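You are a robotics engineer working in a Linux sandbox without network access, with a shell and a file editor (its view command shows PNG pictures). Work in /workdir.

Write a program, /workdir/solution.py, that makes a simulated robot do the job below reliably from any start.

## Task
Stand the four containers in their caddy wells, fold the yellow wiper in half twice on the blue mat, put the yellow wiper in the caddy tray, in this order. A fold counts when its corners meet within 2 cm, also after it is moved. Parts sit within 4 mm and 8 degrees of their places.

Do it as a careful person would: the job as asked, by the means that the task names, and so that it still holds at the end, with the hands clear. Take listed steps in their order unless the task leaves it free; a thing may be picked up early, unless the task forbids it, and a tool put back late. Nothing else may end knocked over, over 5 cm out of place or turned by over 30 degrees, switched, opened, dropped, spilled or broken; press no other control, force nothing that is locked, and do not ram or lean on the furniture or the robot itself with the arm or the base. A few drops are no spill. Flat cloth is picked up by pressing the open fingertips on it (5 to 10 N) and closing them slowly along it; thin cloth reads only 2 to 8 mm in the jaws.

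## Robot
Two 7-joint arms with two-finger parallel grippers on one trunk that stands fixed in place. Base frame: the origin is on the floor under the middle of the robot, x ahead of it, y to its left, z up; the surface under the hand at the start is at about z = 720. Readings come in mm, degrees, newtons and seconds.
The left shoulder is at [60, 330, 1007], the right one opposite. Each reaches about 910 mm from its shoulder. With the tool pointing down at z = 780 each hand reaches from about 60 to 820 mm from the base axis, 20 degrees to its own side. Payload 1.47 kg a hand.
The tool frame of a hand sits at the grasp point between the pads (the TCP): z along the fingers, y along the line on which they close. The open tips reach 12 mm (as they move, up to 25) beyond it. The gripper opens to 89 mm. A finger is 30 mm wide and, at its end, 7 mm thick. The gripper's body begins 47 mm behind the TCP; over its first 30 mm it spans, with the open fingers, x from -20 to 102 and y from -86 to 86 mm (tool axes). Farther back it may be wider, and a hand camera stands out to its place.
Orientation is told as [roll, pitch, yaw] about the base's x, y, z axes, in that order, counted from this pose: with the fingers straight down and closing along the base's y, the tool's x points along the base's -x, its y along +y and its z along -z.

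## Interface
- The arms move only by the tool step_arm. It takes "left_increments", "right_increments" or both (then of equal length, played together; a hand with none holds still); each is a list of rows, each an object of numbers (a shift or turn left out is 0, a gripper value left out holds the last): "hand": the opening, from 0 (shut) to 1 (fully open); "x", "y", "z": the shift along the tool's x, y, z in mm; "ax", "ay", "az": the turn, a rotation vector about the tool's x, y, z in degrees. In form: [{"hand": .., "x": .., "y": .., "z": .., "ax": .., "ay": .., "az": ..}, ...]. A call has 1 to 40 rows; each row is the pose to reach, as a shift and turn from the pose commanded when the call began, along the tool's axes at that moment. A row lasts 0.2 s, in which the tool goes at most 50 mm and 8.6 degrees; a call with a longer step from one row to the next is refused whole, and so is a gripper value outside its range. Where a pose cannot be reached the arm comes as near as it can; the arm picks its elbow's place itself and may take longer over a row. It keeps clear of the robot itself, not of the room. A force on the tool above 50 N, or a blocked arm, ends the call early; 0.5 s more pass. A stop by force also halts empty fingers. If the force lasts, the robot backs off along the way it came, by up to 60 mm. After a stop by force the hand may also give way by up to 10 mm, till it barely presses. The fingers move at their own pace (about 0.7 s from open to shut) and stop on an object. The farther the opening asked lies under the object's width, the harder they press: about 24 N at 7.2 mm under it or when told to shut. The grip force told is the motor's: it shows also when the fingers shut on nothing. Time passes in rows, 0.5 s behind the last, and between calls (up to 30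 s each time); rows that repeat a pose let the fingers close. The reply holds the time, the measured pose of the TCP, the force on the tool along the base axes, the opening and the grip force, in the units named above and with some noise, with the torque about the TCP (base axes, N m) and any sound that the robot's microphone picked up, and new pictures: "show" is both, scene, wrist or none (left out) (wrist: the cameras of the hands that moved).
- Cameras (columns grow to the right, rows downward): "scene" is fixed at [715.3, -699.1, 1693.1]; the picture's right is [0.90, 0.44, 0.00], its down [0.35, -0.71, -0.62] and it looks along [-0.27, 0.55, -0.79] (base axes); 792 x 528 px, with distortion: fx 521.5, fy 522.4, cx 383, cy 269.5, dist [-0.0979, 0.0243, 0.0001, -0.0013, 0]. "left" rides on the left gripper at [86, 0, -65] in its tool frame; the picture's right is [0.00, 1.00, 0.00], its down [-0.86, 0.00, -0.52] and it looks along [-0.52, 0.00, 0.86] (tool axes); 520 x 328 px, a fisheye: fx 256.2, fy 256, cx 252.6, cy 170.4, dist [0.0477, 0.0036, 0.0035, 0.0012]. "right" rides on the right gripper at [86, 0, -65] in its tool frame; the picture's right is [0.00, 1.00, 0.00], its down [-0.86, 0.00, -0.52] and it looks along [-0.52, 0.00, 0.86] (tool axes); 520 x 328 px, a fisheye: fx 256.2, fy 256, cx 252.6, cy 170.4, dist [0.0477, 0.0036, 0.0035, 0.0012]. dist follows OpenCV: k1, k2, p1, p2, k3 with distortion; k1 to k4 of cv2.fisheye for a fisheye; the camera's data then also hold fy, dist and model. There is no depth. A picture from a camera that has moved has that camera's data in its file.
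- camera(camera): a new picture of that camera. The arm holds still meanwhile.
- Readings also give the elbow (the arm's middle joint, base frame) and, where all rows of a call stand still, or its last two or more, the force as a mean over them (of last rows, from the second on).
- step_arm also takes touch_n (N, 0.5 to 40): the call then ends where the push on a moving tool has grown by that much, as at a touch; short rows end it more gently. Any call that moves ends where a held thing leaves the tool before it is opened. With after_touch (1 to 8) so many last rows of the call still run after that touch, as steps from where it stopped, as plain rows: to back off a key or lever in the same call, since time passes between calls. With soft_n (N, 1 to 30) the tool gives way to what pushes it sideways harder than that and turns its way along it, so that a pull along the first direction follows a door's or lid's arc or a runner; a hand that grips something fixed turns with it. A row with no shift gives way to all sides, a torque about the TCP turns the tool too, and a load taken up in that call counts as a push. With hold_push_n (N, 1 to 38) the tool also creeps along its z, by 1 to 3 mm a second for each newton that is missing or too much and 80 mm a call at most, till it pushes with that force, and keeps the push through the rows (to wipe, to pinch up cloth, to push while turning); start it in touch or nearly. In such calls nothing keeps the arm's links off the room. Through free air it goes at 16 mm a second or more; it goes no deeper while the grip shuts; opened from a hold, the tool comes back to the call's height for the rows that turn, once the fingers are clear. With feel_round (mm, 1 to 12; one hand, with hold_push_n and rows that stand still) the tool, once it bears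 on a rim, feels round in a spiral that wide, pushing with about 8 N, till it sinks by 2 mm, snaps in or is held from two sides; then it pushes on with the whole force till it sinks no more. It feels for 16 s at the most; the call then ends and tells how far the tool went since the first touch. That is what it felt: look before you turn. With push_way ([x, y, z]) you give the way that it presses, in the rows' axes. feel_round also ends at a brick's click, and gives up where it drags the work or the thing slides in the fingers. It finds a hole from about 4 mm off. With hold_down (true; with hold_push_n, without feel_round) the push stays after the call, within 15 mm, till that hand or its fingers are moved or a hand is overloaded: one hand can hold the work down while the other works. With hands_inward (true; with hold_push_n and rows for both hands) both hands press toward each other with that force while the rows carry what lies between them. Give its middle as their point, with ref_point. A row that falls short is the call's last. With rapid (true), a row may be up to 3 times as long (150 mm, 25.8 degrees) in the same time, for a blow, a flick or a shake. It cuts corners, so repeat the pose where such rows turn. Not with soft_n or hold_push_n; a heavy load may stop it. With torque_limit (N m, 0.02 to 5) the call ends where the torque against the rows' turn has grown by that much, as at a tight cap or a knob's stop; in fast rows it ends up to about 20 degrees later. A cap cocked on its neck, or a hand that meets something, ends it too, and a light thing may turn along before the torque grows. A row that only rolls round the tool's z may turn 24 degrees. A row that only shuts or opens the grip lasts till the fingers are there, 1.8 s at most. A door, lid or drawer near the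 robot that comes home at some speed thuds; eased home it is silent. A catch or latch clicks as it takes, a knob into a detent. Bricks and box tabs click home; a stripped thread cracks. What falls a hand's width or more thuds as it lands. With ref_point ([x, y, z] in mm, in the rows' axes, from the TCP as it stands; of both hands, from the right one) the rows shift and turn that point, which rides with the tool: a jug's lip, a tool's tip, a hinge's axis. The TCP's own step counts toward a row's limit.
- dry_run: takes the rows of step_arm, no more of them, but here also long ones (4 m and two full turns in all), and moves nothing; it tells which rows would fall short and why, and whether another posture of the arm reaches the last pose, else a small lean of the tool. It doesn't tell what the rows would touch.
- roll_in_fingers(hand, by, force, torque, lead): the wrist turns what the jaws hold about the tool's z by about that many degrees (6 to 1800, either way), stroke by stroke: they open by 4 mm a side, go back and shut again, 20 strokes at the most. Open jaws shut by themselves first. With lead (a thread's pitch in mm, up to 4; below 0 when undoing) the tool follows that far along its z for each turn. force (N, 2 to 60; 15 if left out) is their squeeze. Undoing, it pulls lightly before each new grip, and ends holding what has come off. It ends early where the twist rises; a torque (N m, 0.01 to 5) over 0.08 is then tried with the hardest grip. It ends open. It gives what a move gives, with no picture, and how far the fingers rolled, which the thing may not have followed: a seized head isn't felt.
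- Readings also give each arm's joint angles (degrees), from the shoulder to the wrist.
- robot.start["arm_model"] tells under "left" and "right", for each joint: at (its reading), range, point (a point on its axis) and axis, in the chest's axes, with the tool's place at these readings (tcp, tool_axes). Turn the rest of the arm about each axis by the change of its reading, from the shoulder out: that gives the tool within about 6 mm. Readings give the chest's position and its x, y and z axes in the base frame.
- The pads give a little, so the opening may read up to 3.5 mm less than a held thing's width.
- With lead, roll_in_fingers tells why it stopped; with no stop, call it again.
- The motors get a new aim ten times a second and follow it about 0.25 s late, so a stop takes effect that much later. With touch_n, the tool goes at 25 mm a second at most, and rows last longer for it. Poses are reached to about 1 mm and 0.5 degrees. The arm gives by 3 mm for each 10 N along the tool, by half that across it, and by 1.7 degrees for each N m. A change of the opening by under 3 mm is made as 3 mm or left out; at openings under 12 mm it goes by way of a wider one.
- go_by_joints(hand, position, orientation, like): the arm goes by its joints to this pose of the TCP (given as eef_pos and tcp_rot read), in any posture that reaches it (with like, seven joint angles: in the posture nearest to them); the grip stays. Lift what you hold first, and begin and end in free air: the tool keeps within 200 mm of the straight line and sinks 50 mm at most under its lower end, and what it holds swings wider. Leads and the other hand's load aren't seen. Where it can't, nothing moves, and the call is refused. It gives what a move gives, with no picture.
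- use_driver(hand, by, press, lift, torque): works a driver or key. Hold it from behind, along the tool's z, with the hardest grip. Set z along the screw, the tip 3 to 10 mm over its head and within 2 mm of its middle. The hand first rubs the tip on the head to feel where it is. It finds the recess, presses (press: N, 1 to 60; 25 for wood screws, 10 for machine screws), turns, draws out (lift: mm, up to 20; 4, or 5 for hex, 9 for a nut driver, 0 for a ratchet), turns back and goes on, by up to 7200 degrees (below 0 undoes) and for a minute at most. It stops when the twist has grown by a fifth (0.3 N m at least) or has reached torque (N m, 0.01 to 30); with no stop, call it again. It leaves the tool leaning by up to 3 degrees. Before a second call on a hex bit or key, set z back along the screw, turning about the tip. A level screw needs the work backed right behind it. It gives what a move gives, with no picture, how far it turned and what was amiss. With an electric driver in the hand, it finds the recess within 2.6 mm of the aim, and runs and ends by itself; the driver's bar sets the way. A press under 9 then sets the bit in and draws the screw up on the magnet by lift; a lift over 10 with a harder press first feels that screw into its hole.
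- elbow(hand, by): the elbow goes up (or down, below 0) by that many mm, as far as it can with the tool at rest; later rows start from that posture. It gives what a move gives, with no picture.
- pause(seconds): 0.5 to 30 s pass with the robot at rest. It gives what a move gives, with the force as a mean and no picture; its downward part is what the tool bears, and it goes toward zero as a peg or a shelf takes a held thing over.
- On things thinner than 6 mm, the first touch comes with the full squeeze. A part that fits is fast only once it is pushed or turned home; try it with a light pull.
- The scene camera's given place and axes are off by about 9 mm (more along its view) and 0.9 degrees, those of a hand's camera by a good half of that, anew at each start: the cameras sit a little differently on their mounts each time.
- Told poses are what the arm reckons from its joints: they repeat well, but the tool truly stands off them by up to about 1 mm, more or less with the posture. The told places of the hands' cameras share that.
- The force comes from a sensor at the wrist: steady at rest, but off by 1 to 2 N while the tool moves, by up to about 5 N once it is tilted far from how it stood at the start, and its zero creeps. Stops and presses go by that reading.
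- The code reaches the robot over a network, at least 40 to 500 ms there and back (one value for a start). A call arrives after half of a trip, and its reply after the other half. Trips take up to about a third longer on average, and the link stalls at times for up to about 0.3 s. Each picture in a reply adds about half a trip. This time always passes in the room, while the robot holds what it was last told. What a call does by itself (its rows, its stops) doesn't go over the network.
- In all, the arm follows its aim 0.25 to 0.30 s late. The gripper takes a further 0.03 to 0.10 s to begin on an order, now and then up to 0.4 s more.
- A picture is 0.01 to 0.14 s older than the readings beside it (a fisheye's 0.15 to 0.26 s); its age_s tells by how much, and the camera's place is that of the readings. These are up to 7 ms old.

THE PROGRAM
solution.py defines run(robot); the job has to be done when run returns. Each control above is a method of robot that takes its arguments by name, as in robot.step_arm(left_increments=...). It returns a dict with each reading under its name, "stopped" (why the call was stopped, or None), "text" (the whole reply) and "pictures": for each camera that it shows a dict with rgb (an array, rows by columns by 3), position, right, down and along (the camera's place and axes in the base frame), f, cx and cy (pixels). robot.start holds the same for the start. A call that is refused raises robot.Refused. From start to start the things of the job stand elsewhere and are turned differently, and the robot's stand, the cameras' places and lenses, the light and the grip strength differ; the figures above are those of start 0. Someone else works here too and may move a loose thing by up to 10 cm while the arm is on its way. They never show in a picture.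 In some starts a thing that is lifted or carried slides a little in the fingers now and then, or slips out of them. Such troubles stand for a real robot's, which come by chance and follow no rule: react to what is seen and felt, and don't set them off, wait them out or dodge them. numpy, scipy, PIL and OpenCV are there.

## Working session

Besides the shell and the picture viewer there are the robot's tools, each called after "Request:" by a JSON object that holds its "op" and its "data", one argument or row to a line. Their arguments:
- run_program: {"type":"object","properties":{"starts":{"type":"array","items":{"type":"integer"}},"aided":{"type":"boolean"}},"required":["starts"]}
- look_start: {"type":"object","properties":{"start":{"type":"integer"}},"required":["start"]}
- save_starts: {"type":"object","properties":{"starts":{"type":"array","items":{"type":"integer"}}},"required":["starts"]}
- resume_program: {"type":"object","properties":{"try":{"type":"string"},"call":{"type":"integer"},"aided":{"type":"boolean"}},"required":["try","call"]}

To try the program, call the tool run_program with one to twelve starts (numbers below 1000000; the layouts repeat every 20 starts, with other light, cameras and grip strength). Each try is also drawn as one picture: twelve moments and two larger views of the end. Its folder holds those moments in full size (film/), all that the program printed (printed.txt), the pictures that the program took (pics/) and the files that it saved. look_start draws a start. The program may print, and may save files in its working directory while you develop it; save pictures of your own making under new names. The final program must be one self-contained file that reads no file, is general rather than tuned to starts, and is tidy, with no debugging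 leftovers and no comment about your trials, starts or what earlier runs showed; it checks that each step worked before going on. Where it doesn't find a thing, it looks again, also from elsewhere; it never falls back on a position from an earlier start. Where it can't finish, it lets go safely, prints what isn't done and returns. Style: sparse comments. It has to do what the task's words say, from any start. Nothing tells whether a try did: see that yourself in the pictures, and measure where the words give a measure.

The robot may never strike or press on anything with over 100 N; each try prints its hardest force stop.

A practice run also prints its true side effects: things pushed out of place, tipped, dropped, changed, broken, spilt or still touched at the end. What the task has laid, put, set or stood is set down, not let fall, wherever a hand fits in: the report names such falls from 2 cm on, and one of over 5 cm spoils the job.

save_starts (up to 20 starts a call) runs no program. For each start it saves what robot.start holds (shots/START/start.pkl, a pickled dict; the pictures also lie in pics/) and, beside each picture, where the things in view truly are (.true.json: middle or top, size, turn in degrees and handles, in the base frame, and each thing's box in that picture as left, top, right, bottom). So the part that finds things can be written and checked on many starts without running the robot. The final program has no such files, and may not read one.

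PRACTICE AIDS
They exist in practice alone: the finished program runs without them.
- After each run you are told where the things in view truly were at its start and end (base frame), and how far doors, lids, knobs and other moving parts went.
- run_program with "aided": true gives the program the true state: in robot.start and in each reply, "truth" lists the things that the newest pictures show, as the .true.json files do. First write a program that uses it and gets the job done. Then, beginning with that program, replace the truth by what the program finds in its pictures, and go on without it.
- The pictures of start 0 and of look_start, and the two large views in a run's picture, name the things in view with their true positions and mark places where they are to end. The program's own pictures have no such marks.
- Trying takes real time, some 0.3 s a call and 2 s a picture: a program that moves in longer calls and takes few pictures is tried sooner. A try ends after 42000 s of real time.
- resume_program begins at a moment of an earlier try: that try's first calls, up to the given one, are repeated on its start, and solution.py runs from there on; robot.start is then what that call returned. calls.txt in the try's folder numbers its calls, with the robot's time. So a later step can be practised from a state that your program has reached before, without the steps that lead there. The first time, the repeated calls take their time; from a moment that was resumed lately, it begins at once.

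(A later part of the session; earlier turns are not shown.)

Request:
{"op": "run_program", "data": {
  "starts": [1,2,3,7,8,9,12,13,0,5,14,19],
  "aided": true
}}

```text
start 1: the program ran to its end; ended at 663 s after 329 calls; force stops 0; side effects: none; picture: runs/116_start1/film.png
truly, at the start (base frame, mm): rinse bottle middle [343.0, 126.0, 790.0], turned -60.0 degrees; swab canister middle [566.0, 89.0, 773.0], turned -132.0 degrees; duster can middle [453.0, 232.0, 782.0], turned -147.0 degrees; lens fluid vial middle [318.0, 339.0, 764.0], turned -117.0 degrees; yellow wiper middle [400.0, -111.0, 734.0], its own corners [[453.0, -55.0, 721.0], [497.0, -142.0, 741.0], [294.0, -183.0, 721.0], [370.0, -31.0, 721.0]], 31% lying open; blue mat top [430.0, -80.0, 720.0], turned -90.0 degrees; caddy tray top [370.0, -390.0, 724.0], turned -90.0 degrees; wipe-down caddy middle [406.0, -390.0, 737.0], turned -90.0 degrees; laser line leaflet middle [741.0, -100.0, 853.0], turned 90.0 degrees
truly, at the end (base frame, mm): rinse bottle middle [510.0, -308.0, 794.0], turned -60.0 degrees; swab canister middle [510.0, -487.0, 777.0], turned -132.0 degrees; duster can middle [509.0, -427.0, 786.0], turned -146.0 degrees; lens fluid vial middle [510.0, -369.0, 768.0], turned 63.0 degrees; yellow wiper middle [477.0, 165.0, 725.0], its own corners [[429.0, -35.0, 724.0], [307.0, 233.0, 725.0], [510.0, 342.0, 727.0], [609.0, 101.0, 741.0]], 71% lying open; blue mat top [430.0, -80.0, 720.0], turned -90.0 degrees; caddy tray top [370.0, -390.0, 724.0], turned -90.0 degrees; wipe-down caddy middle [406.0, -390.0, 737.0], turned -90.0 degrees
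Taking the wiper anew, since a move ended early (out of reach).
Trying again, since the wiper does not lie flat.
Not done: the wiper does not lie folded in the tray.

start 2: the program ran to its end; ended at 789 s after 365 calls; force stops 0; side effects: none; picture: runs/116_start2/film.png
truly, at the start (base frame, mm): rinse bottle middle [534.0, 233.0, 790.0], turned 167.0 degrees; swab canister middle [510.0, 351.0, 773.0], turned 172.0 degrees; duster can middle [476.0, 4.0, 782.0], turned 101.0 degrees; lens fluid vial middle [697.0, 252.0, 764.0], turned -51.0 degrees; yellow wiper middle [505.0, -146.0, 736.0], its own corners [[585.0, -83.0, 721.0], [602.0, -179.0, 734.0], [393.0, -183.0, 721.0], [498.0, -63.0, 721.0]], 31% lying open; blue mat top [530.0, -130.0, 720.0], turned -90.0 degrees; caddy tray top [470.0, -440.0, 724.0], turned -90.0 degrees; wipe-down caddy middle [506.0, -440.0, 737.0], turned -90.0 degrees; laser line leaflet middle [841.0, -150.0, 853.0], turned 90.0 degrees
truly, at the end (base frame, mm): rinse bottle middle [610.0, -358.0, 794.0], turned 167.0 degrees; swab canister middle [612.0, -536.0, 777.0], turned 172.0 degrees; duster can middle [611.0, -476.0, 786.0], turned 102.0 degrees; lens fluid vial middle [611.0, -419.0, 768.0], turned 129.0 degrees; yellow wiper middle [602.0, 31.0, 727.0], its own corners [[460.0, 97.0, 721.0], [605.0, -158.0, 721.0], [496.0, 31.0, 727.0], [727.0, 153.0, 733.0]], 51% lying open; blue mat top [530.0, -130.0, 720.0], turned -90.0 degrees; caddy tray top [471.0, -440.0, 724.0], turned -90.0 degrees; wipe-down caddy middle [507.0, -440.0, 737.0], turned -90.0 degrees
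Taking the wiper anew, since a move ended early (out of reach).
Trying again, since the wiper does not lie flat.
Not done: the wiper does not lie folded in the tray.

start 3: the program ran to its end; ended at 738 s after 414 calls; force stops 0; side effects: none; picture: runs/116_start3/film.png
truly, at the start (base frame, mm): rinse bottle middle [569.0, 283.0, 790.0], turned 109.0 degrees; swab canister middle [333.0, 131.0, 773.0], turned -21.0 degrees; duster can middle [370.0, 259.0, 782.0], turned 65.0 degrees; lens fluid vial middle [484.0, 249.0, 764.0], turned -131.0 degrees; yellow wiper middle [445.0, -79.0, 733.0], its own corners [[469.0, -35.0, 721.0], [539.0, -48.0, 736.0], [379.0, -173.0, 722.0], [384.0, -20.0, 721.0]], 29% lying open; blue mat top [480.0, -80.0, 720.0], turned -90.0 degrees; caddy tray top [420.0, -390.0, 724.0], turned -90.0 degrees; wipe-down caddy middle [456.0, -390.0, 737.0], turned -90.0 degrees; laser line leaflet middle [791.0, -100.0, 853.0], turned 90.0 degrees
truly, at the end (base frame, mm): rinse bottle middle [560.0, -307.0, 794.0], turned 108.0 degrees; swab canister middle [560.0, -487.0, 777.0], turned -22.0 degrees; duster can middle [559.0, -426.0, 786.0], turned -121.0 degrees; lens fluid vial middle [560.0, -370.0, 768.0], turned -96.0 degrees; yellow wiper middle [475.0, 294.0, 729.0], its own corners [[362.0, 201.0, 723.0], [357.0, 203.0, 723.0], [514.0, 255.0, 725.0], [516.0, 271.0, 747.0]], 36% lying open; blue mat top [480.0, -80.0, 720.0], turned -90.0 degrees; caddy tray top [420.0, -390.0, 724.0], turned -90.0 degrees; wipe-down caddy middle [456.0, -390.0, 737.0], turned -90.0 degrees
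Taking the wiper anew, since a move ended early (out of reach).
Trying again, since the wiper does not lie flat.
Not done: the wiper does not lie folded in the tray.

start 7: the program ran to its end; ended at 620 s after 363 calls; force stops 0; side effects: none; picture: runs/116_start7/film.png
truly, at the start (base frame, mm): rinse bottle middle [607.0, 231.0, 790.0], turned -11.0 degrees; swab canister middle [372.0, 426.0, 773.0], turned -63.0 degrees; duster can middle [385.0, 156.0, 782.0], turned -163.0 degrees; lens fluid vial middle [570.0, 149.0, 764.0], turned 13.0 degrees; yellow wiper middle [453.0, -56.0, 735.0], its own corners [[494.0, -26.0, 721.0], [547.0, -91.0, 743.0], [344.0, -120.0, 721.0], [435.0, 29.0, 721.0]], 31% lying open; blue mat top [480.0, -30.0, 720.0], turned -90.0 degrees; caddy tray top [420.0, -340.0, 724.0], turned -90.0 degrees; wipe-down caddy middle [456.0, -340.0, 737.0], turned -90.0 degrees
truly, at the end (base frame, mm): rinse bottle middle [560.0, -258.0, 794.0], turned -10.0 degrees; swab canister middle [560.0, -437.0, 777.0], turned -64.0 degrees; duster can middle [560.0, -377.0, 786.0], turned -165.0 degrees; lens fluid vial middle [560.0, -321.0, 768.0], turned 6.0 degrees; yellow wiper middle [534.0, 19.0, 725.0], its own corners [[573.0, 64.0, 736.0], [490.0, 198.0, 733.0], [356.0, -62.0, 723.0], [567.0, -133.0, 747.0]], 70% lying open; blue mat top [480.0, -30.0, 720.0], turned -90.0 degrees; caddy tray top [420.0, -340.0, 724.0], turned -90.0 degrees; wipe-down caddy middle [456.0, -340.0, 737.0], turned -90.0 degrees
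Taking the wiper anew, since a move ended early (out of reach).
Trying again, since the wiper does not lie flat.
Not done: the wiper does not lie folded in the tray.

start 8: the program ran to its end; ended at 590 s after 327 calls; force stops 0; side effects: none; picture: runs/116_start8/film.png
truly, at the start (base frame, mm): rinse bottle middle [385.0, 395.0, 790.0], turned 132.0 degrees; swab canister middle [558.0, 196.0, 773.0], turned -23.0 degrees; duster can middle [613.0, 354.0, 782.0], turned -7.0 degrees; lens fluid vial middle [450.0, 501.0, 764.0], turned -173.0 degrees; yellow wiper middle [450.0, 49.0, 735.0], its own corners [[500.0, 98.0, 721.0], [548.0, 21.0, 739.0], [340.0, -13.0, 721.0], [441.0, 128.0, 721.0]], 30% lying open; blue mat top [430.0, 20.0, 720.0], turned -90.0 degrees; caddy tray top [370.0, -290.0, 724.0], turned -90.0 degrees; laser line leaflet middle [741.0, 0.0, 853.0], turned 90.0 degrees; wipe-down caddy middle [406.0, -290.0, 737.0], turned -90.0 degrees
truly, at the end (base frame, mm): rinse bottle middle [509.0, -207.0, 794.0], turned 134.0 degrees; swab canister middle [509.0, -385.0, 777.0], turned -22.0 degrees; duster can middle [510.0, -326.0, 786.0], turned -7.0 degrees; lens fluid vial middle [491.0, 209.0, 731.0], turned -135.0 degrees; yellow wiper middle [450.0, 49.0, 735.0], its own corners [[500.0, 98.0, 721.0], [548.0, 21.0, 739.0], [340.0, -13.0, 721.0], [441.0, 128.0, 721.0]], 30% lying open; blue mat top [430.0, 20.0, 720.0], turned -90.0 degrees; caddy tray top [370.0, -289.0, 724.0], turned -90.0 degrees; wipe-down caddy middle [406.0, -289.0, 737.0], turned -90.0 degrees
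Not done: the lens fluid vial does not stand in its well; the wiper does not lie folded in the tray.

start 9: the program ran to its end; ended at 552 s after 293 calls; force stops 0; side effects: none; picture: runs/116_start9/film.png
truly, at the start (base frame, mm): rinse bottle middle [328.0, 243.0, 790.0], turned 29.0 degrees; swab canister middle [602.0, 323.0, 773.0], turned 162.0 degrees; duster can middle [406.0, 232.0, 782.0], turned -95.0 degrees; lens fluid vial middle [314.0, 409.0, 764.0], turned 160.0 degrees; yellow wiper middle [424.0, 18.0, 734.0], its own corners [[455.0, 95.0, 721.0], [523.0, 17.0, 737.0], [347.0, -81.0, 721.0], [370.0, 85.0, 721.0]], 31% lying open; blue mat top [480.0, 20.0, 720.0], turned -90.0 degrees; caddy tray top [420.0, -290.0, 724.0], turned -90.0 degrees; wipe-down caddy middle [456.0, -290.0, 737.0], turned -90.0 degrees; laser line leaflet middle [791.0, 0.0, 853.0], turned 90.0 degrees
truly, at the end (base frame, mm): rinse bottle middle [559.0, -208.0, 794.0], turned 28.0 degrees; swab canister middle [560.0, -386.0, 777.0], turned 168.0 degrees; duster can middle [560.0, -327.0, 786.0], turned -35.0 degrees; lens fluid vial middle [560.0, -270.0, 768.0], turned -12.0 degrees; yellow wiper middle [453.0, 84.0, 724.0], its own corners [[302.0, 124.0, 727.0], [587.0, 165.0, 721.0], [581.0, 170.0, 726.0], [311.0, 133.0, 724.0]], 48% lying open; blue mat top [480.0, 20.0, 720.0], turned -90.0 degrees; caddy tray top [420.0, -290.0, 724.0], turned -90.0 degrees; wipe-down caddy middle [456.0, -290.0, 737.0], turned -90.0 degrees
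Taking the wiper anew, since a move ended early (out of reach).
Taking the wiper anew, since the wiper cannot be taken where it lies.
Trying again, since the fingers did not get both layers in the middle.
Not done: the wiper does not lie folded in the tray.

start 12: the program ran to its end; ended at 486 s after 284 calls; force stops 0; side effects: none; picture: runs/116_start12/film.png
truly, at the start (base frame, mm): rinse bottle middle [627.0, 77.0, 790.0], turned -165.0 degrees; swab canister middle [665.0, 244.0, 773.0], turned -160.0 degrees; duster can middle [514.0, 211.0, 782.0], turned -150.0 degrees; lens fluid vial middle [526.0, 380.0, 764.0], turned -162.0 degrees; yellow wiper middle [501.0, -25.0, 735.0], its own corners [[545.0, 47.0, 721.0], [588.0, -50.0, 729.0], [402.0, -99.0, 722.0], [487.0, 52.0, 722.0]], 29% lying open; blue mat top [580.0, -80.0, 720.0], turned -90.0 degrees; caddy tray top [520.0, -390.0, 724.0], turned -90.0 degrees; wipe-down caddy middle [556.0, -390.0, 737.0], turned -90.0 degrees
truly, at the end (base frame, mm): rinse bottle middle [660.0, -308.0, 794.0], turned -166.0 degrees; swab canister middle [660.0, -485.0, 777.0], turned -159.0 degrees; duster can middle [660.0, -426.0, 786.0], turned -149.0 degrees; lens fluid vial middle [660.0, -368.0, 768.0], turned 18.0 degrees; yellow wiper middle [548.0, 111.0, 724.0], its own corners [[674.0, 206.0, 721.0], [390.0, 130.0, 721.0], [393.0, 132.0, 722.0], [670.0, 207.0, 722.0]], 47% lying open; blue mat top [580.0, -80.0, 720.0], turned -90.0 degrees; caddy tray top [520.0, -389.0, 724.0], turned -90.0 degrees; wipe-down caddy middle [556.0, -389.0, 737.0], turned -90.0 degrees
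Trying again, since the fingers did not get both layers in the middle.
Not done: the wiper does not lie folded in the tray.

start 13: the program ran to its end; ended at 566 s after 321 calls; force stops 0; side effects: none; picture: runs/116_start13/film.png
truly, at the start (base frame, mm): rinse bottle middle [541.0, 324.0, 790.0], turned 76.0 degrees; swab canister middle [665.0, 438.0, 773.0], turned 163.0 degrees; duster can middle [573.0, 107.0, 782.0], turned 47.0 degrees; lens fluid vial middle [525.0, 190.0, 764.0], turned 122.0 degrees; yellow wiper middle [642.0, -35.0, 736.0], its own corners [[656.0, 39.0, 721.0], [734.0, -16.0, 743.0], [582.0, -142.0, 721.0], [589.0, 25.0, 721.0]], 29% lying open; blue mat top [630.0, -30.0, 720.0], turned -90.0 degrees; caddy tray top [570.0, -340.0, 724.0], turned -90.0 degrees; wipe-down caddy middle [606.0, -340.0, 737.0], turned -90.0 degrees
truly, at the end (base frame, mm): rinse bottle middle [711.0, -258.0, 794.0], turned 77.0 degrees; swab canister middle [710.0, -436.0, 777.0], turned 171.0 degrees; duster can middle [709.0, -377.0, 786.0], turned 46.0 degrees; lens fluid vial middle [711.0, -321.0, 768.0], turned 123.0 degrees; yellow wiper middle [625.0, 311.0, 730.0], its own corners [[562.0, 295.0, 724.0], [612.0, 369.0, 734.0], [623.0, 206.0, 754.0], [487.0, 365.0, 721.0]], 31% lying open; blue mat top [630.0, -30.0, 720.0], turned -90.0 degrees; caddy tray top [570.0, -340.0, 724.0], turned -90.0 degrees; wipe-down caddy middle [606.0, -340.0, 737.0], turned -90.0 degrees
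Taking the wiper anew, since the wiper cannot be taken where it lies.
Taking the wiper anew, since the wiper cannot be taken where it lies.
Taking the wiper anew, since the wiper cannot be taken where it lies.
Trying again, since the wiper does not lie flat.
Not done: the wiper does not lie folded in the tray.

start 0: the program ran to its end; ended at 758 s after 429 calls; force stops 0; side effects: none; picture: runs/116_start0/film.png
truly, at the start (base frame, mm): rinse bottle middle [641.0, 405.0, 790.0], turned -30.0 degrees; swab canister middle [596.0, 254.0, 773.0], turned 19.0 degrees; duster can middle [476.0, 356.0, 782.0], turned 165.0 degrees; lens fluid vial middle [564.0, 187.0, 764.0], turned -22.0 degrees; yellow wiper middle [467.0, 45.0, 735.0], its own corners [[489.0, 86.0, 721.0], [565.0, 67.0, 740.0], [402.0, -49.0, 721.0], [407.0, 104.0, 721.0]], 30% lying open; blue mat top [480.0, 20.0, 720.0], turned -90.0 degrees; caddy tray top [420.0, -290.0, 724.0], turned -90.0 degrees; wipe-down caddy middle [456.0, -290.0, 737.0], turned -90.0 degrees; laser line leaflet middle [791.0, 0.0, 853.0], turned 90.0 degrees
truly, at the end (base frame, mm): rinse bottle middle [561.0, -210.0, 794.0], turned -87.0 degrees; swab canister middle [560.0, -388.0, 777.0], turned 19.0 degrees; duster can middle [560.0, -328.0, 786.0], turned 167.0 degrees; lens fluid vial middle [561.0, -272.0, 768.0], turned -46.0 degrees; yellow wiper middle [516.0, 380.0, 733.0], its own corners [[447.0, 356.0, 744.0], [422.0, 228.0, 727.0], [455.0, 395.0, 723.0], [661.0, 432.0, 732.0]], 29% lying open; blue mat top [480.0, 20.0, 720.0], turned -90.0 degrees; caddy tray top [420.0, -291.0, 724.0], turned -90.0 degrees; wipe-down caddy middle [456.0, -291.0, 737.0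], turned -90.0 degrees
Taking the wiper anew, since a move ended early (out of reach).
Taking the wiper anew, since a move ended early (out of reach).
Trying again, since the wiper does not lie flat.
Not done: the wiper does not lie folded in the tray.

start 5: the program ran to its end; ended at 677 s after 370 calls; force stops 0; side effects: none; picture: runs/116_start5/film.png
truly, at the start (base frame, mm): rinse bottle middle [411.0, 227.0, 790.0], turned -65.0 degrees; swab canister middle [332.0, 317.0, 773.0], turned 1.0 degrees; duster can middle [348.0, 412.0, 782.0], turned 9.0 degrees; lens fluid vial middle [419.0, 354.0, 764.0], turned 172.0 degrees; yellow wiper middle [429.0, -39.0, 734.0], its own corners [[459.0, 0.0, 721.0], [528.0, -42.0, 733.0], [341.0, -135.0, 721.0], [395.0, 35.0, 721.0]], 30% lying open; blue mat top [480.0, -30.0, 720.0], turned -90.0 degrees; caddy tray top [420.0, -340.0, 724.0], turned -90.0 degrees; wipe-down caddy middle [456.0, -340.0, 737.0], turned -90.0 degrees
truly, at the end (base frame, mm): rinse bottle middle [561.0, -259.0, 794.0], turned -64.0 degrees; swab canister middle [570.0, 134.0, 773.0], turned 146.0 degrees; duster can middle [560.0, -377.0, 786.0], turned 70.0 degrees; lens fluid vial middle [560.0, -319.0, 768.0], turned 11.0 degrees; yellow wiper middle [429.0, -39.0, 734.0], its own corners [[459.0, 0.0, 721.0], [528.0, -42.0, 733.0], [341.0, -135.0, 721.0], [395.0, 35.0, 721.0]], 30% lying open; blue mat top [480.0, -30.0, 720.0], turned -90.0 degrees; caddy tray top [420.0, -340.0, 724.0], turned -90.0 degrees; wipe-down caddy middle [456.0, -340.0, 737.0], turned -90.0 degrees
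Not done: the swab canister does not stand in its well; the wiper does not lie folded in the tray.

start 14: the program ran to its end; ended at 548 s after 334 calls; force stops 0; side effects: none; picture: runs/116_start14/film.png
truly, at the start (base frame, mm): rinse bottle middle [330.0, 550.0, 790.0], turned 102.0 degrees; swab canister middle [303.0, 318.0, 773.0], turned -148.0 degrees; duster can middle [529.0, 470.0, 782.0], turned -180.0 degrees; lens fluid vial middle [405.0, 590.0, 764.0], turned -7.0 degrees; yellow wiper middle [399.0, 60.0, 734.0], its own corners [[440.0, 83.0, 721.0], [490.0, 24.0, 740.0], [284.0, 4.0, 721.0], [403.0, 140.0, 721.0]], 29% lying open; blue mat top [430.0, 70.0, 720.0], turned -90.0 degrees; caddy tray top [370.0, -240.0, 724.0], turned -90.0 degrees; laser line leaflet middle [741.0, 50.0, 853.0], turned 90.0 degrees; wipe-down caddy middle [406.0, -240.0, 737.0], turned -90.0 degrees
truly, at the end (base frame, mm): rinse bottle middle [510.0, -156.0, 794.0], turned 100.0 degrees; swab canister middle [510.0, -335.0, 777.0], turned -147.0 degrees; duster can middle [511.0, -276.0, 786.0], turned -179.0 degrees; lens fluid vial middle [509.0, -219.0, 768.0], turned 173.0 degrees; yellow wiper middle [314.0, 89.0, 724.0], its own corners [[234.0, 152.0, 726.0], [231.0, 140.0, 721.0], [240.0, 155.0, 732.0], [240.0, 156.0, 721.0]], 26% lying open; blue mat top [430.0, 70.0, 720.0], turned -90.0 degrees; caddy tray top [370.0, -239.0, 724.0], turned -90.0 degrees; wipe-down caddy middle [406.0, -239.0, 737.0], turned -90.0 degrees
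Trying again, since the wiper is not in view.
Not done: the wiper does not lie folded in the tray.

start 19: the program ran to its end; ended at 663 s after 319 calls; force stops 0; side effects: none; picture: runs/116_start19/film.png
truly, at the start (base frame, mm): rinse bottle middle [611.0, 225.0, 790.0], turned 47.0 degrees; swab canister middle [396.0, 7.0, 773.0], turned -69.0 degrees; duster can middle [412.0, 257.0, 782.0], turned 147.0 degrees; lens fluid vial middle [278.0, 313.0, 764.0], turned -142.0 degrees; yellow wiper middle [387.0, -151.0, 736.0], its own corners [[418.0, -104.0, 721.0], [475.0, -167.0, 734.0], [302.0, -249.0, 721.0], [351.0, -72.0, 721.0]], 30% lying open; blue mat top [430.0, -130.0, 720.0], turned -90.0 degrees; caddy tray top [370.0, -440.0, 724.0], turned -90.0 degrees; wipe-down caddy middle [406.0, -440.0, 737.0], turned -90.0 degrees; laser line leaflet middle [741.0, -150.0, 853.0], turned 90.0 degrees
truly, at the end (base frame, mm): rinse bottle middle [511.0, -358.0, 794.0], turned 47.0 degrees; swab canister middle [510.0, -536.0, 777.0], turned -3.0 degrees; duster can middle [510.0, -477.0, 786.0], turned -147.0 degrees; lens fluid vial middle [510.0, -420.0, 768.0], turned 36.0 degrees; yellow wiper middle [471.0, 307.0, 729.0], its own corners [[475.0, 172.0, 721.0], [422.0, 337.0, 721.0], [465.0, 191.0, 728.0], [343.0, 422.0, 736.0]], 33% lying open; blue mat top [430.0, -130.0, 720.0], turned -90.0 degrees; caddy tray top [370.0, -440.0, 724.0], turned -90.0 degrees; wipe-down caddy middle [406.0, -440.0, 737.0], turned -90.0 degrees
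Taking the wiper anew, since a move ended early (out of reach).
Taking the wiper anew, since a move ended early (out of reach).
Taking the wiper anew, since the wiper cannot be taken where it lies.
Trying again, since the wiper does not lie flat.
Not done: the wiper does not lie folded in the tray.
```

```bash
cd /workdir; for s in 1 2 3 7; do echo "== $s"; sed -n '/CLOTH/,$p' runs/116_start$s/log.txt | grep -E "CLOTH|ROUND|HOLD|stretch|midline|FLAT|off_middle|overhang|bent|PACKET|MEASURE|TROUBLE|SHORT|RESULT|REDO|CRASH|rect|press" | cut -c1-220; done
```

```text
== 1
CLOTH 4 201.90 429.28 [ 370.4 -389.9    0.1]
ROUND 0 t 201.90 {}
  press {'right': (2.9, 747.2)}
ROUND 1 t 241.50 {'right': 0.0}
  HOLD left [372.2 111.5] 139.21 0.89 span 240.34 true (1, [3.0, 52.0])
  press {'left': (2.6, 746.6)}
  stretch 298.75 2.25 -0.30
ROUND 2 t 292.90 {'left': np.float64(0.890527316587074)}
  HOLD right [420.5 116.7] -148.98 1.34 span 249.47 true (3, [4.0, 22.0])
  press {'right': (2.6, 747.1)}
  stretch 281.84 3.00 0.10
ROUND 3 t 339.10 {'right': np.float64(1.3409378832607768)}
  HOLD left [345.5  36.6] 169.22 1.37 span 206.35 true (2, [3.0, 214.0])
  press {'left': (3.5, 746.9)}
  stretch 238.76 1.90 0.15
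ROUND 4 t 394.00 {'left': np.float64(1.3677538771087359)}
  HOLD right [310.9 200.7] 162.47 1.20 span 222.45 true (1, [2.0, 141.0])
  SHORT right hand : row 1 (row 1: the arm would meet the other arm; short by 19.0 mm and 3.0 degrees) [[522, 303, 764, 55, 0, 0], [316, 83, 1011, 177, 16, 0]] t 398.20
TROUBLE a move ended early (out of reach) 398.20
ROUND 5 t 413.50 {}
  press {'left': (6.7, 748.0)}
ROUND 6 t 462.20 {'left': 0.0}
  HOLD right [299.6 161.7] -150.20 0.57 span 260.09 true (0, [4.0, 140.0])
  press {'right': (3.2, 745.7)}
  stretch 328.30 1.65 -0.30
ROUND 7 t 513.60 {'right': np.float64(0.5723584146628553)}
  HOLD left [417.4 116.7] 148.85 0.53 span 223.80 true (1, [7.0, 35.0])
  press {'left': (2.6, 746.4)}
  stretch 247.47 1.25 -0.15
  midline? 289.30 [272.4 198.6] [497.   59.1  93.9 244.4   8.  180.  180.    0.    0. ]
ROUND 8 t 558.60 {'left': np.float64(0.5315965251967191)}
  HOLD right [439.8 -11.2] -111.76 0.93 span 315.57 true (3, [4.0, 148.0])
  press {'right': (2.6, 745.9)}
  stretch 388.30 1.60 0.15
ROUND 9 t 606.80 {'right': np.float64(0.9292822738860703)}
  HOLD left [372.3  79.2] 171.06 1.31 span 219.07 true (2, [2.0, 190.0])
  press {'left': (2.6, 746.6)}
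  stretch 243.17 2.10 -0.10
  midline? 291.77 [273.  258.9] [482.7  33.1  85.1 245.    8.  180.  180.    0.    0. ]
TROUBLE the wiper does not lie flat 651.80
RESULT False 663.00
== 2
CLOTH 4 305.80 528.97 [ 471.2 -442.3    0.2]
ROUND 0 t 305.80 {}
  press {'right': (2.3, 746.7)}
ROUND 1 t 344.10 {'right': 0.0}
  HOLD left [393.5  93.4] 141.30 1.32 span 281.10 true (1, [2.0, 108.0])
  press {'left': (2.3, 745.6)}
  stretch 347.70 0.85 -0.15
ROUND 2 t 395.10 {'left': np.float64(1.3188991373347252)}
  HOLD right [460.7 237.5] -172.98 1.37 span 222.79 true (0, [2.0, 46.0])
  press {'right': (2.3, 747.0)}
  stretch 247.13 2.45 -0.20
  midline? 293.76 [272.2 257.1] [575.  172.6  97.2 244.2   8.  180.  180.    0.    0. ]
ROUND 3 t 445.30 {'right': np.float64(1.3690651328973056)}
  HOLD left [411.6 -44.9] -150.25 1.23 span 204.32 true (3, [3.0, 228.0])
  SHORT left hand : row 3 (row 3: the arm would meet the other arm; short by 10.0 mm and 2.0 degrees) [[421, 43, 958, 197, 8, 0], [622, -98, 764, 305, 0, 0]] t 450.20
TROUBLE a move ended early (out of reach) 450.20
ROUND 4 t 463.20 {}
  midline? 294.12 [272.6 253.5] [601.7  37.9  69.5 244.6   8.  180.  180.    0.    0. ]
  press {'left': (2.3, 746.1)}
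ROUND 5 t 509.30 {'left': 0.0}
  HOLD right [415.2 240.3] 145.29 1.27 span 213.16 true (3, [15.0, 42.0])
  press {'right': (8.5, 748.4)}
  stretch 235.66 0.85 -0.20
ROUND 6 t 563.30 {'right': np.float64(1.2726365712087282)}
  HOLD left [460.9  79.1] 151.08 1.35 span 223.00 true (1, [1.0, 205.0])
  press {'left': (2.3, 746.3)}
  stretch 318.45 1.10 0.20
ROUND 7 t 618.40 {'left': np.float64(1.3525160776642324)}
  HOLD right [524.1 171.4] -154.28 1.32 span 216.41 true (0, [3.0, 87.0])
  press {'right': (2.3, 745.5)}
  stretch 239.46 0.90 -0.05
  midline? 292.75 [278.7 265.2] [577.5 170.8  96.1 250.7   8.  180.  180.    0.    0. ]
ROUND 8 t 673.00 {'right': np.float64(1.3229338956979197)}
  HOLD left [397.8 -21.2] -158.12 1.34 span 225.63 true (3, [1.0, 254.0])
  press {'left': (2.3, 746.4)}
  stretch 239.19 1.05 0.05
ROUND 9 t 718.90 {'left': np.float64(1.3374005362143024)}
  SHORT right hand : row 4 (row 4: the arm would meet the other arm; short by 18.0 mm and 0.0 degrees) [[622, 301, 764, 55, 0, 0], [415, 44, 1030, 180, 19, 0]] t 720.60
  HOLD right [508.6  38.3] -111.47 0.69 span 268.49 true (1, [55.0, 207.0])
  press {'right': (6.8, 747.9)}
  stretch 307.15 0.80 -0.10
TROUBLE the wiper does not lie flat 773.50
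RESULT False 788.90
== 3
CLOTH 4 318.90 479.83 [ 417.6 -388.4    0.1]
ROUND 0 t 318.90 {}
  press {'left': (8.4, 753.7)}
ROUND 1 t 356.70 {'left': 0.0}
  HOLD right [399.4 240.4] 155.62 1.04 span 182.74 true (3, [12.0, 118.0])
  press {'right': (4.3, 745.9)}
  stretch 206.08 1.05 -0.35
ROUND 2 t 402.80 {'right': np.float64(1.0368172610387754)}
  HOLD left [562.5 111.6] 120.92 0.28 span 193.95 true (0, [54.0, 136.0])
  press {'left': (4.7, 748.2)}
  stretch 247.11 1.00 -0.35
  midline? 287.78 [158.6  60.7] [610.2 224.   98.  130.6   8.  180.  180.    0.    0. ]
ROUND 3 t 449.90 {'right': np.float64(0.5184086305193877)}
  HOLD left [447.7 102.3] 140.62 1.34 span 220.10 true (1, [2.0, 133.0])
  press {'left': (2.5, 746.1)}
  stretch 283.34 0.95 -0.35
ROUND 4 t 494.10 {'left': np.float64(1.3396084379683955)}
  HOLD right [398.5 206.4] -150.54 0.52 span 203.35 true (0, [4.0, 164.0])
  press {'right': (2.5, 745.0)}
  stretch 235.56 0.90 -0.10
ROUND 5 t 540.90 {'left': np.float64(0.6698042189841977)}
  HOLD right [437.1  10.9] -115.33 0.96 span 300.42 true (3, [2.0, 99.0])
  press {'right': (2.5, 744.5)}
  stretch 369.18 0.95 -0.05
ROUND 6 t 580.70 {'right': np.float64(0.9573462151112428)}
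  HOLD left [611.8 170.5] 62.54 0.23 span 254.91 true (1, [82.0, 182.0])
  press {'left': (6.5, 750.1)}
  stretch 289.75 1.05 0.15
ROUND 7 t 627.30 {'right': np.float64(0.4786731075556214)}
  HOLD left [456.1 101.1] 161.91 1.08 span 218.69 true (2, [3.0, 5.0])
  press {'left': (4.7, 746.8)}
  stretch 250.03 2.95 -0.10
ROUND 8 t 672.40 {'left': np.float64(1.079638735313727)}
  HOLD right [381.3 204.2] -149.51 0.57 span 202.51 true (1, [8.0, 236.0])
  SHORT right hand : row 5 (row 5: the arm would meet the other arm; short by 7.0 mm and 2.0 degrees) [[573, 313, 764, 55, 0, 0], [386, 168, 942, 214, 6, 0]] t 676.40
TROUBLE a move ended early (out of reach) 676.40
ROUND 9 t 687.90 {}
  press {'left': (2.8, 748.7)}
TROUBLE the wiper does not lie flat 729.70
RESULT False 738.00
== 7
CLOTH 4 219.50 479.70 [ 420.4 -338.7   -0. ]
ROUND 0 t 219.50 {}
  press {'right': (2.6, 746.1)}
ROUND 1 t 250.00 {'right': 0.0}
  HOLD left [525.3 126.4] 61.52 0.80 span 214.03 true (1, [128.0, 146.0])
  press {'left': (11.6, 747.0)}
  stretch 248.31 1.60 -0.10
  midline? 290.30 [148.8  20.9] [611.   35.8  92.3 120.8   8.  180.  180.    0.    0. ]
ROUND 2 t 291.70 {'left': np.float64(0.7992560669976322)}
  HOLD right [555.   34.4] -114.45 0.94 span 260.49 true (2, [4.0, 105.0])
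  press {'right': (2.3, 745.9)}
  stretch 309.28 1.65 0.15
ROUND 3 t 331.70 {'right': np.float64(0.9416312675680628)}
  HOLD left [496.8 137.3] 143.95 1.32 span 233.27 true (0, [2.0, 15.0])
  press {'left': (3.3, 746.4)}
  stretch 379.50 0.65 -0.30
ROUND 4 t 379.40 {'left': np.float64(1.3198603220023686)}
  HOLD right [434.4 242.5] -165.38 1.35 span 228.60 true (1, [3.0, 39.0])
  press {'right': (2.3, 746.5)}
  stretch 252.12 2.65 -0.00
  midline? 294.01 [254.6 168.2] [552.1 155.1  74.5 226.6   8.  180.  180.    0.    0. ]
ROUND 5 t 425.70 {'right': np.float64(1.3533878445366478)}
  HOLD left [355.1 -29.4] -163.75 1.32 span 216.14 true (2, [2.0, 245.0])
  SHORT left hand : row 2 (row 2: the arm would meet the other arm; short by 33.0 mm and 4.0 degrees) [[366, 101, 999, 184, 15, 0], [575, -100, 763, 305, 0, 0]] t 428.80
TROUBLE a move ended early (out of reach) 428.80
ROUND 6 t 442.50 {}
  midline? 292.31 [241.7 174.7] [560.4   1.4  51.8 213.7   8.  180.  180.    0.    0. ]
  press {'left': (5.6, 746.5)}
ROUND 7 t 484.80 {'left': 0.0}
  HOLD right [325.5 148. ] -155.32 1.28 span 287.95 true (1, [1.0, 111.0])
  press {'right': (2.3, 746.0)}
  stretch 359.58 1.25 -0.05
ROUND 8 t 529.10 {'right': np.float64(1.275751087452181)}
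  HOLD left [419.5  68. ] 176.52 1.31 span 212.15 true (0, [3.0, 55.0])
  press {'left': (2.6, 745.9)}
  stretch 244.81 2.50 -0.05
  midline? 290.76 [235.3 196.9] [545.   40.9  99.7 207.3   8.  180.  180.    0.    0. ]
ROUND 9 t 570.50 {'left': np.float64(1.3108393918642525)}
  HOLD right [348.3 213.7] 161.50 1.21 span 230.05 true (3, [1.0, 264.0])
  press {'right': (2.3, 746.1)}
  stretch 242.72 1.45 -0.00
  midline? 287.20 [248.4 197.5] [542.5 142.6  81.9 220.4   8.  180.  180.    0.    0. ]
TROUBLE the wiper does not lie flat 610.00
RESULT False 619.80
```

```bash
cd /workdir && cat dev/cm.py; cat dev/vm.py; cat dev/cu.py
```

```text
import sys,glob,cv2,numpy as np
# cm.py size pattern [pattern..] : one row of cloth top views per run folder
S=int(sys.argv[1]); rows=[]
for pat in sys.argv[2:]:
    pat,_,sl=pat.partition('@')
    for d in sorted(glob.glob('/workdir/runs/'+pat+('' if 'start' in pat else '_*'))):
        f=sorted(glob.glob(d+'/c*.png'))
        if sl: f=eval('f['+sl+']')
        ims=[cv2.resize(cv2.imread(x),(S,S),interpolation=cv2.INTER_AREA) for x in f]
        n=1560//S
        for i in range(0,len(ims),n):
            r=np.hstack((ims[i:i+n]+[ims[0]*0]*n)[:n]); cv2.putText(r,d.split('start')[-1],(3,S-5),0,.5,(255,0,255),2); rows.append(r)
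im=np.vstack(rows); w=np.flatnonzero(im.any((0,2))).max()+1
cv2.imwrite('/workdir/dev/m.png',im[:,:w])
import sys,glob,pickle,cv2,numpy as np
# vm.py run:n,n run:n ...
ims=[]
for a in sys.argv[1:]:
    r,ns=a.split(':')
    run=sorted(glob.glob('/workdir/runs/'+r+('' if 'start' in r else '_*')))[0]
    for n in ns.split(','):
        f=glob.glob(run+'/v%03d_*.pkl'%int(n))
        if not f: continue
        f=f[0]
        im=cv2.resize(pickle.load(open(f,'rb'))[0]['rgb'][...,::-1],(390,246),interpolation=cv2.INTER_AREA)
        cv2.putText(im,r+' '+f.split('/')[-1][:-4],(3,14),0,.5,(0,0,255),1); ims.append(im)
c=min(4,len(ims))
while len(ims)%c: ims.append(ims[0]*0)
cv2.imwrite('/workdir/dev/m.png',np.vstack([np.hstack(ims[i:i+c]) for i in range(0,len(ims),c)]))
import sys,glob,pickle,cv2,numpy as np,os
os.chdir('/workdir/dev'); sys.path.insert(0,'/workdir')
exec(open('/workdir/src/p1_base.py').read()); exec(open('/workdir/src/p2_vision.py').read())
ims=[]
for a in sys.argv[1:]:
    r,ns=a.split(':')
    run=sorted(glob.glob('/workdir/runs/'+r+('' if 'start' in r else '_*')))[0]
    for n in ns.split(','):
        p,m,t=pickle.load(open(glob.glob(run+'/v%03d_*.pkl'%int(n))[0],'rb'))
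        v=View(p,m); C=np.array([x for x in t if x['name']=='yellow wiper'][0]['own_corners'])
        uv=v.project(C); c=uv.mean(0).astype(int); H=52; S=2.5
        im=cv2.getRectSubPix(np.ascontiguousarray(p['rgb'][...,::-1]),(2*H,2*H),(float(c[0])-.5,float(c[1])-.5))
        im=cv2.resize(im,None,fx=S,fy=S,interpolation=cv2.INTER_CUBIC)
        for i,q in enumerate(uv):
            q=tuple(((q-c+H+.5)*S).astype(int).tolist()); cv2.circle(im,q,1,(0,0,255),-1)
        cv2.putText(im,'%s v%s %d'%(r[-7:],n,norm(C[:,None]-C).max()),(3,14),0,.5,(0,0,255),1); ims.append(im)
c=min(6,len(ims))
while len(ims)%c: ims.append(ims[0]*0)
cv2.imwrite('/workdir/dev/m.png',np.vstack([np.hstack(ims[i:i+c]) for i in range(0,len(ims),c)]))
```

```bash
cd /workdir && python3 dev/cm.py 260 116_start1 116_start2 
```

```text
(no output)
```

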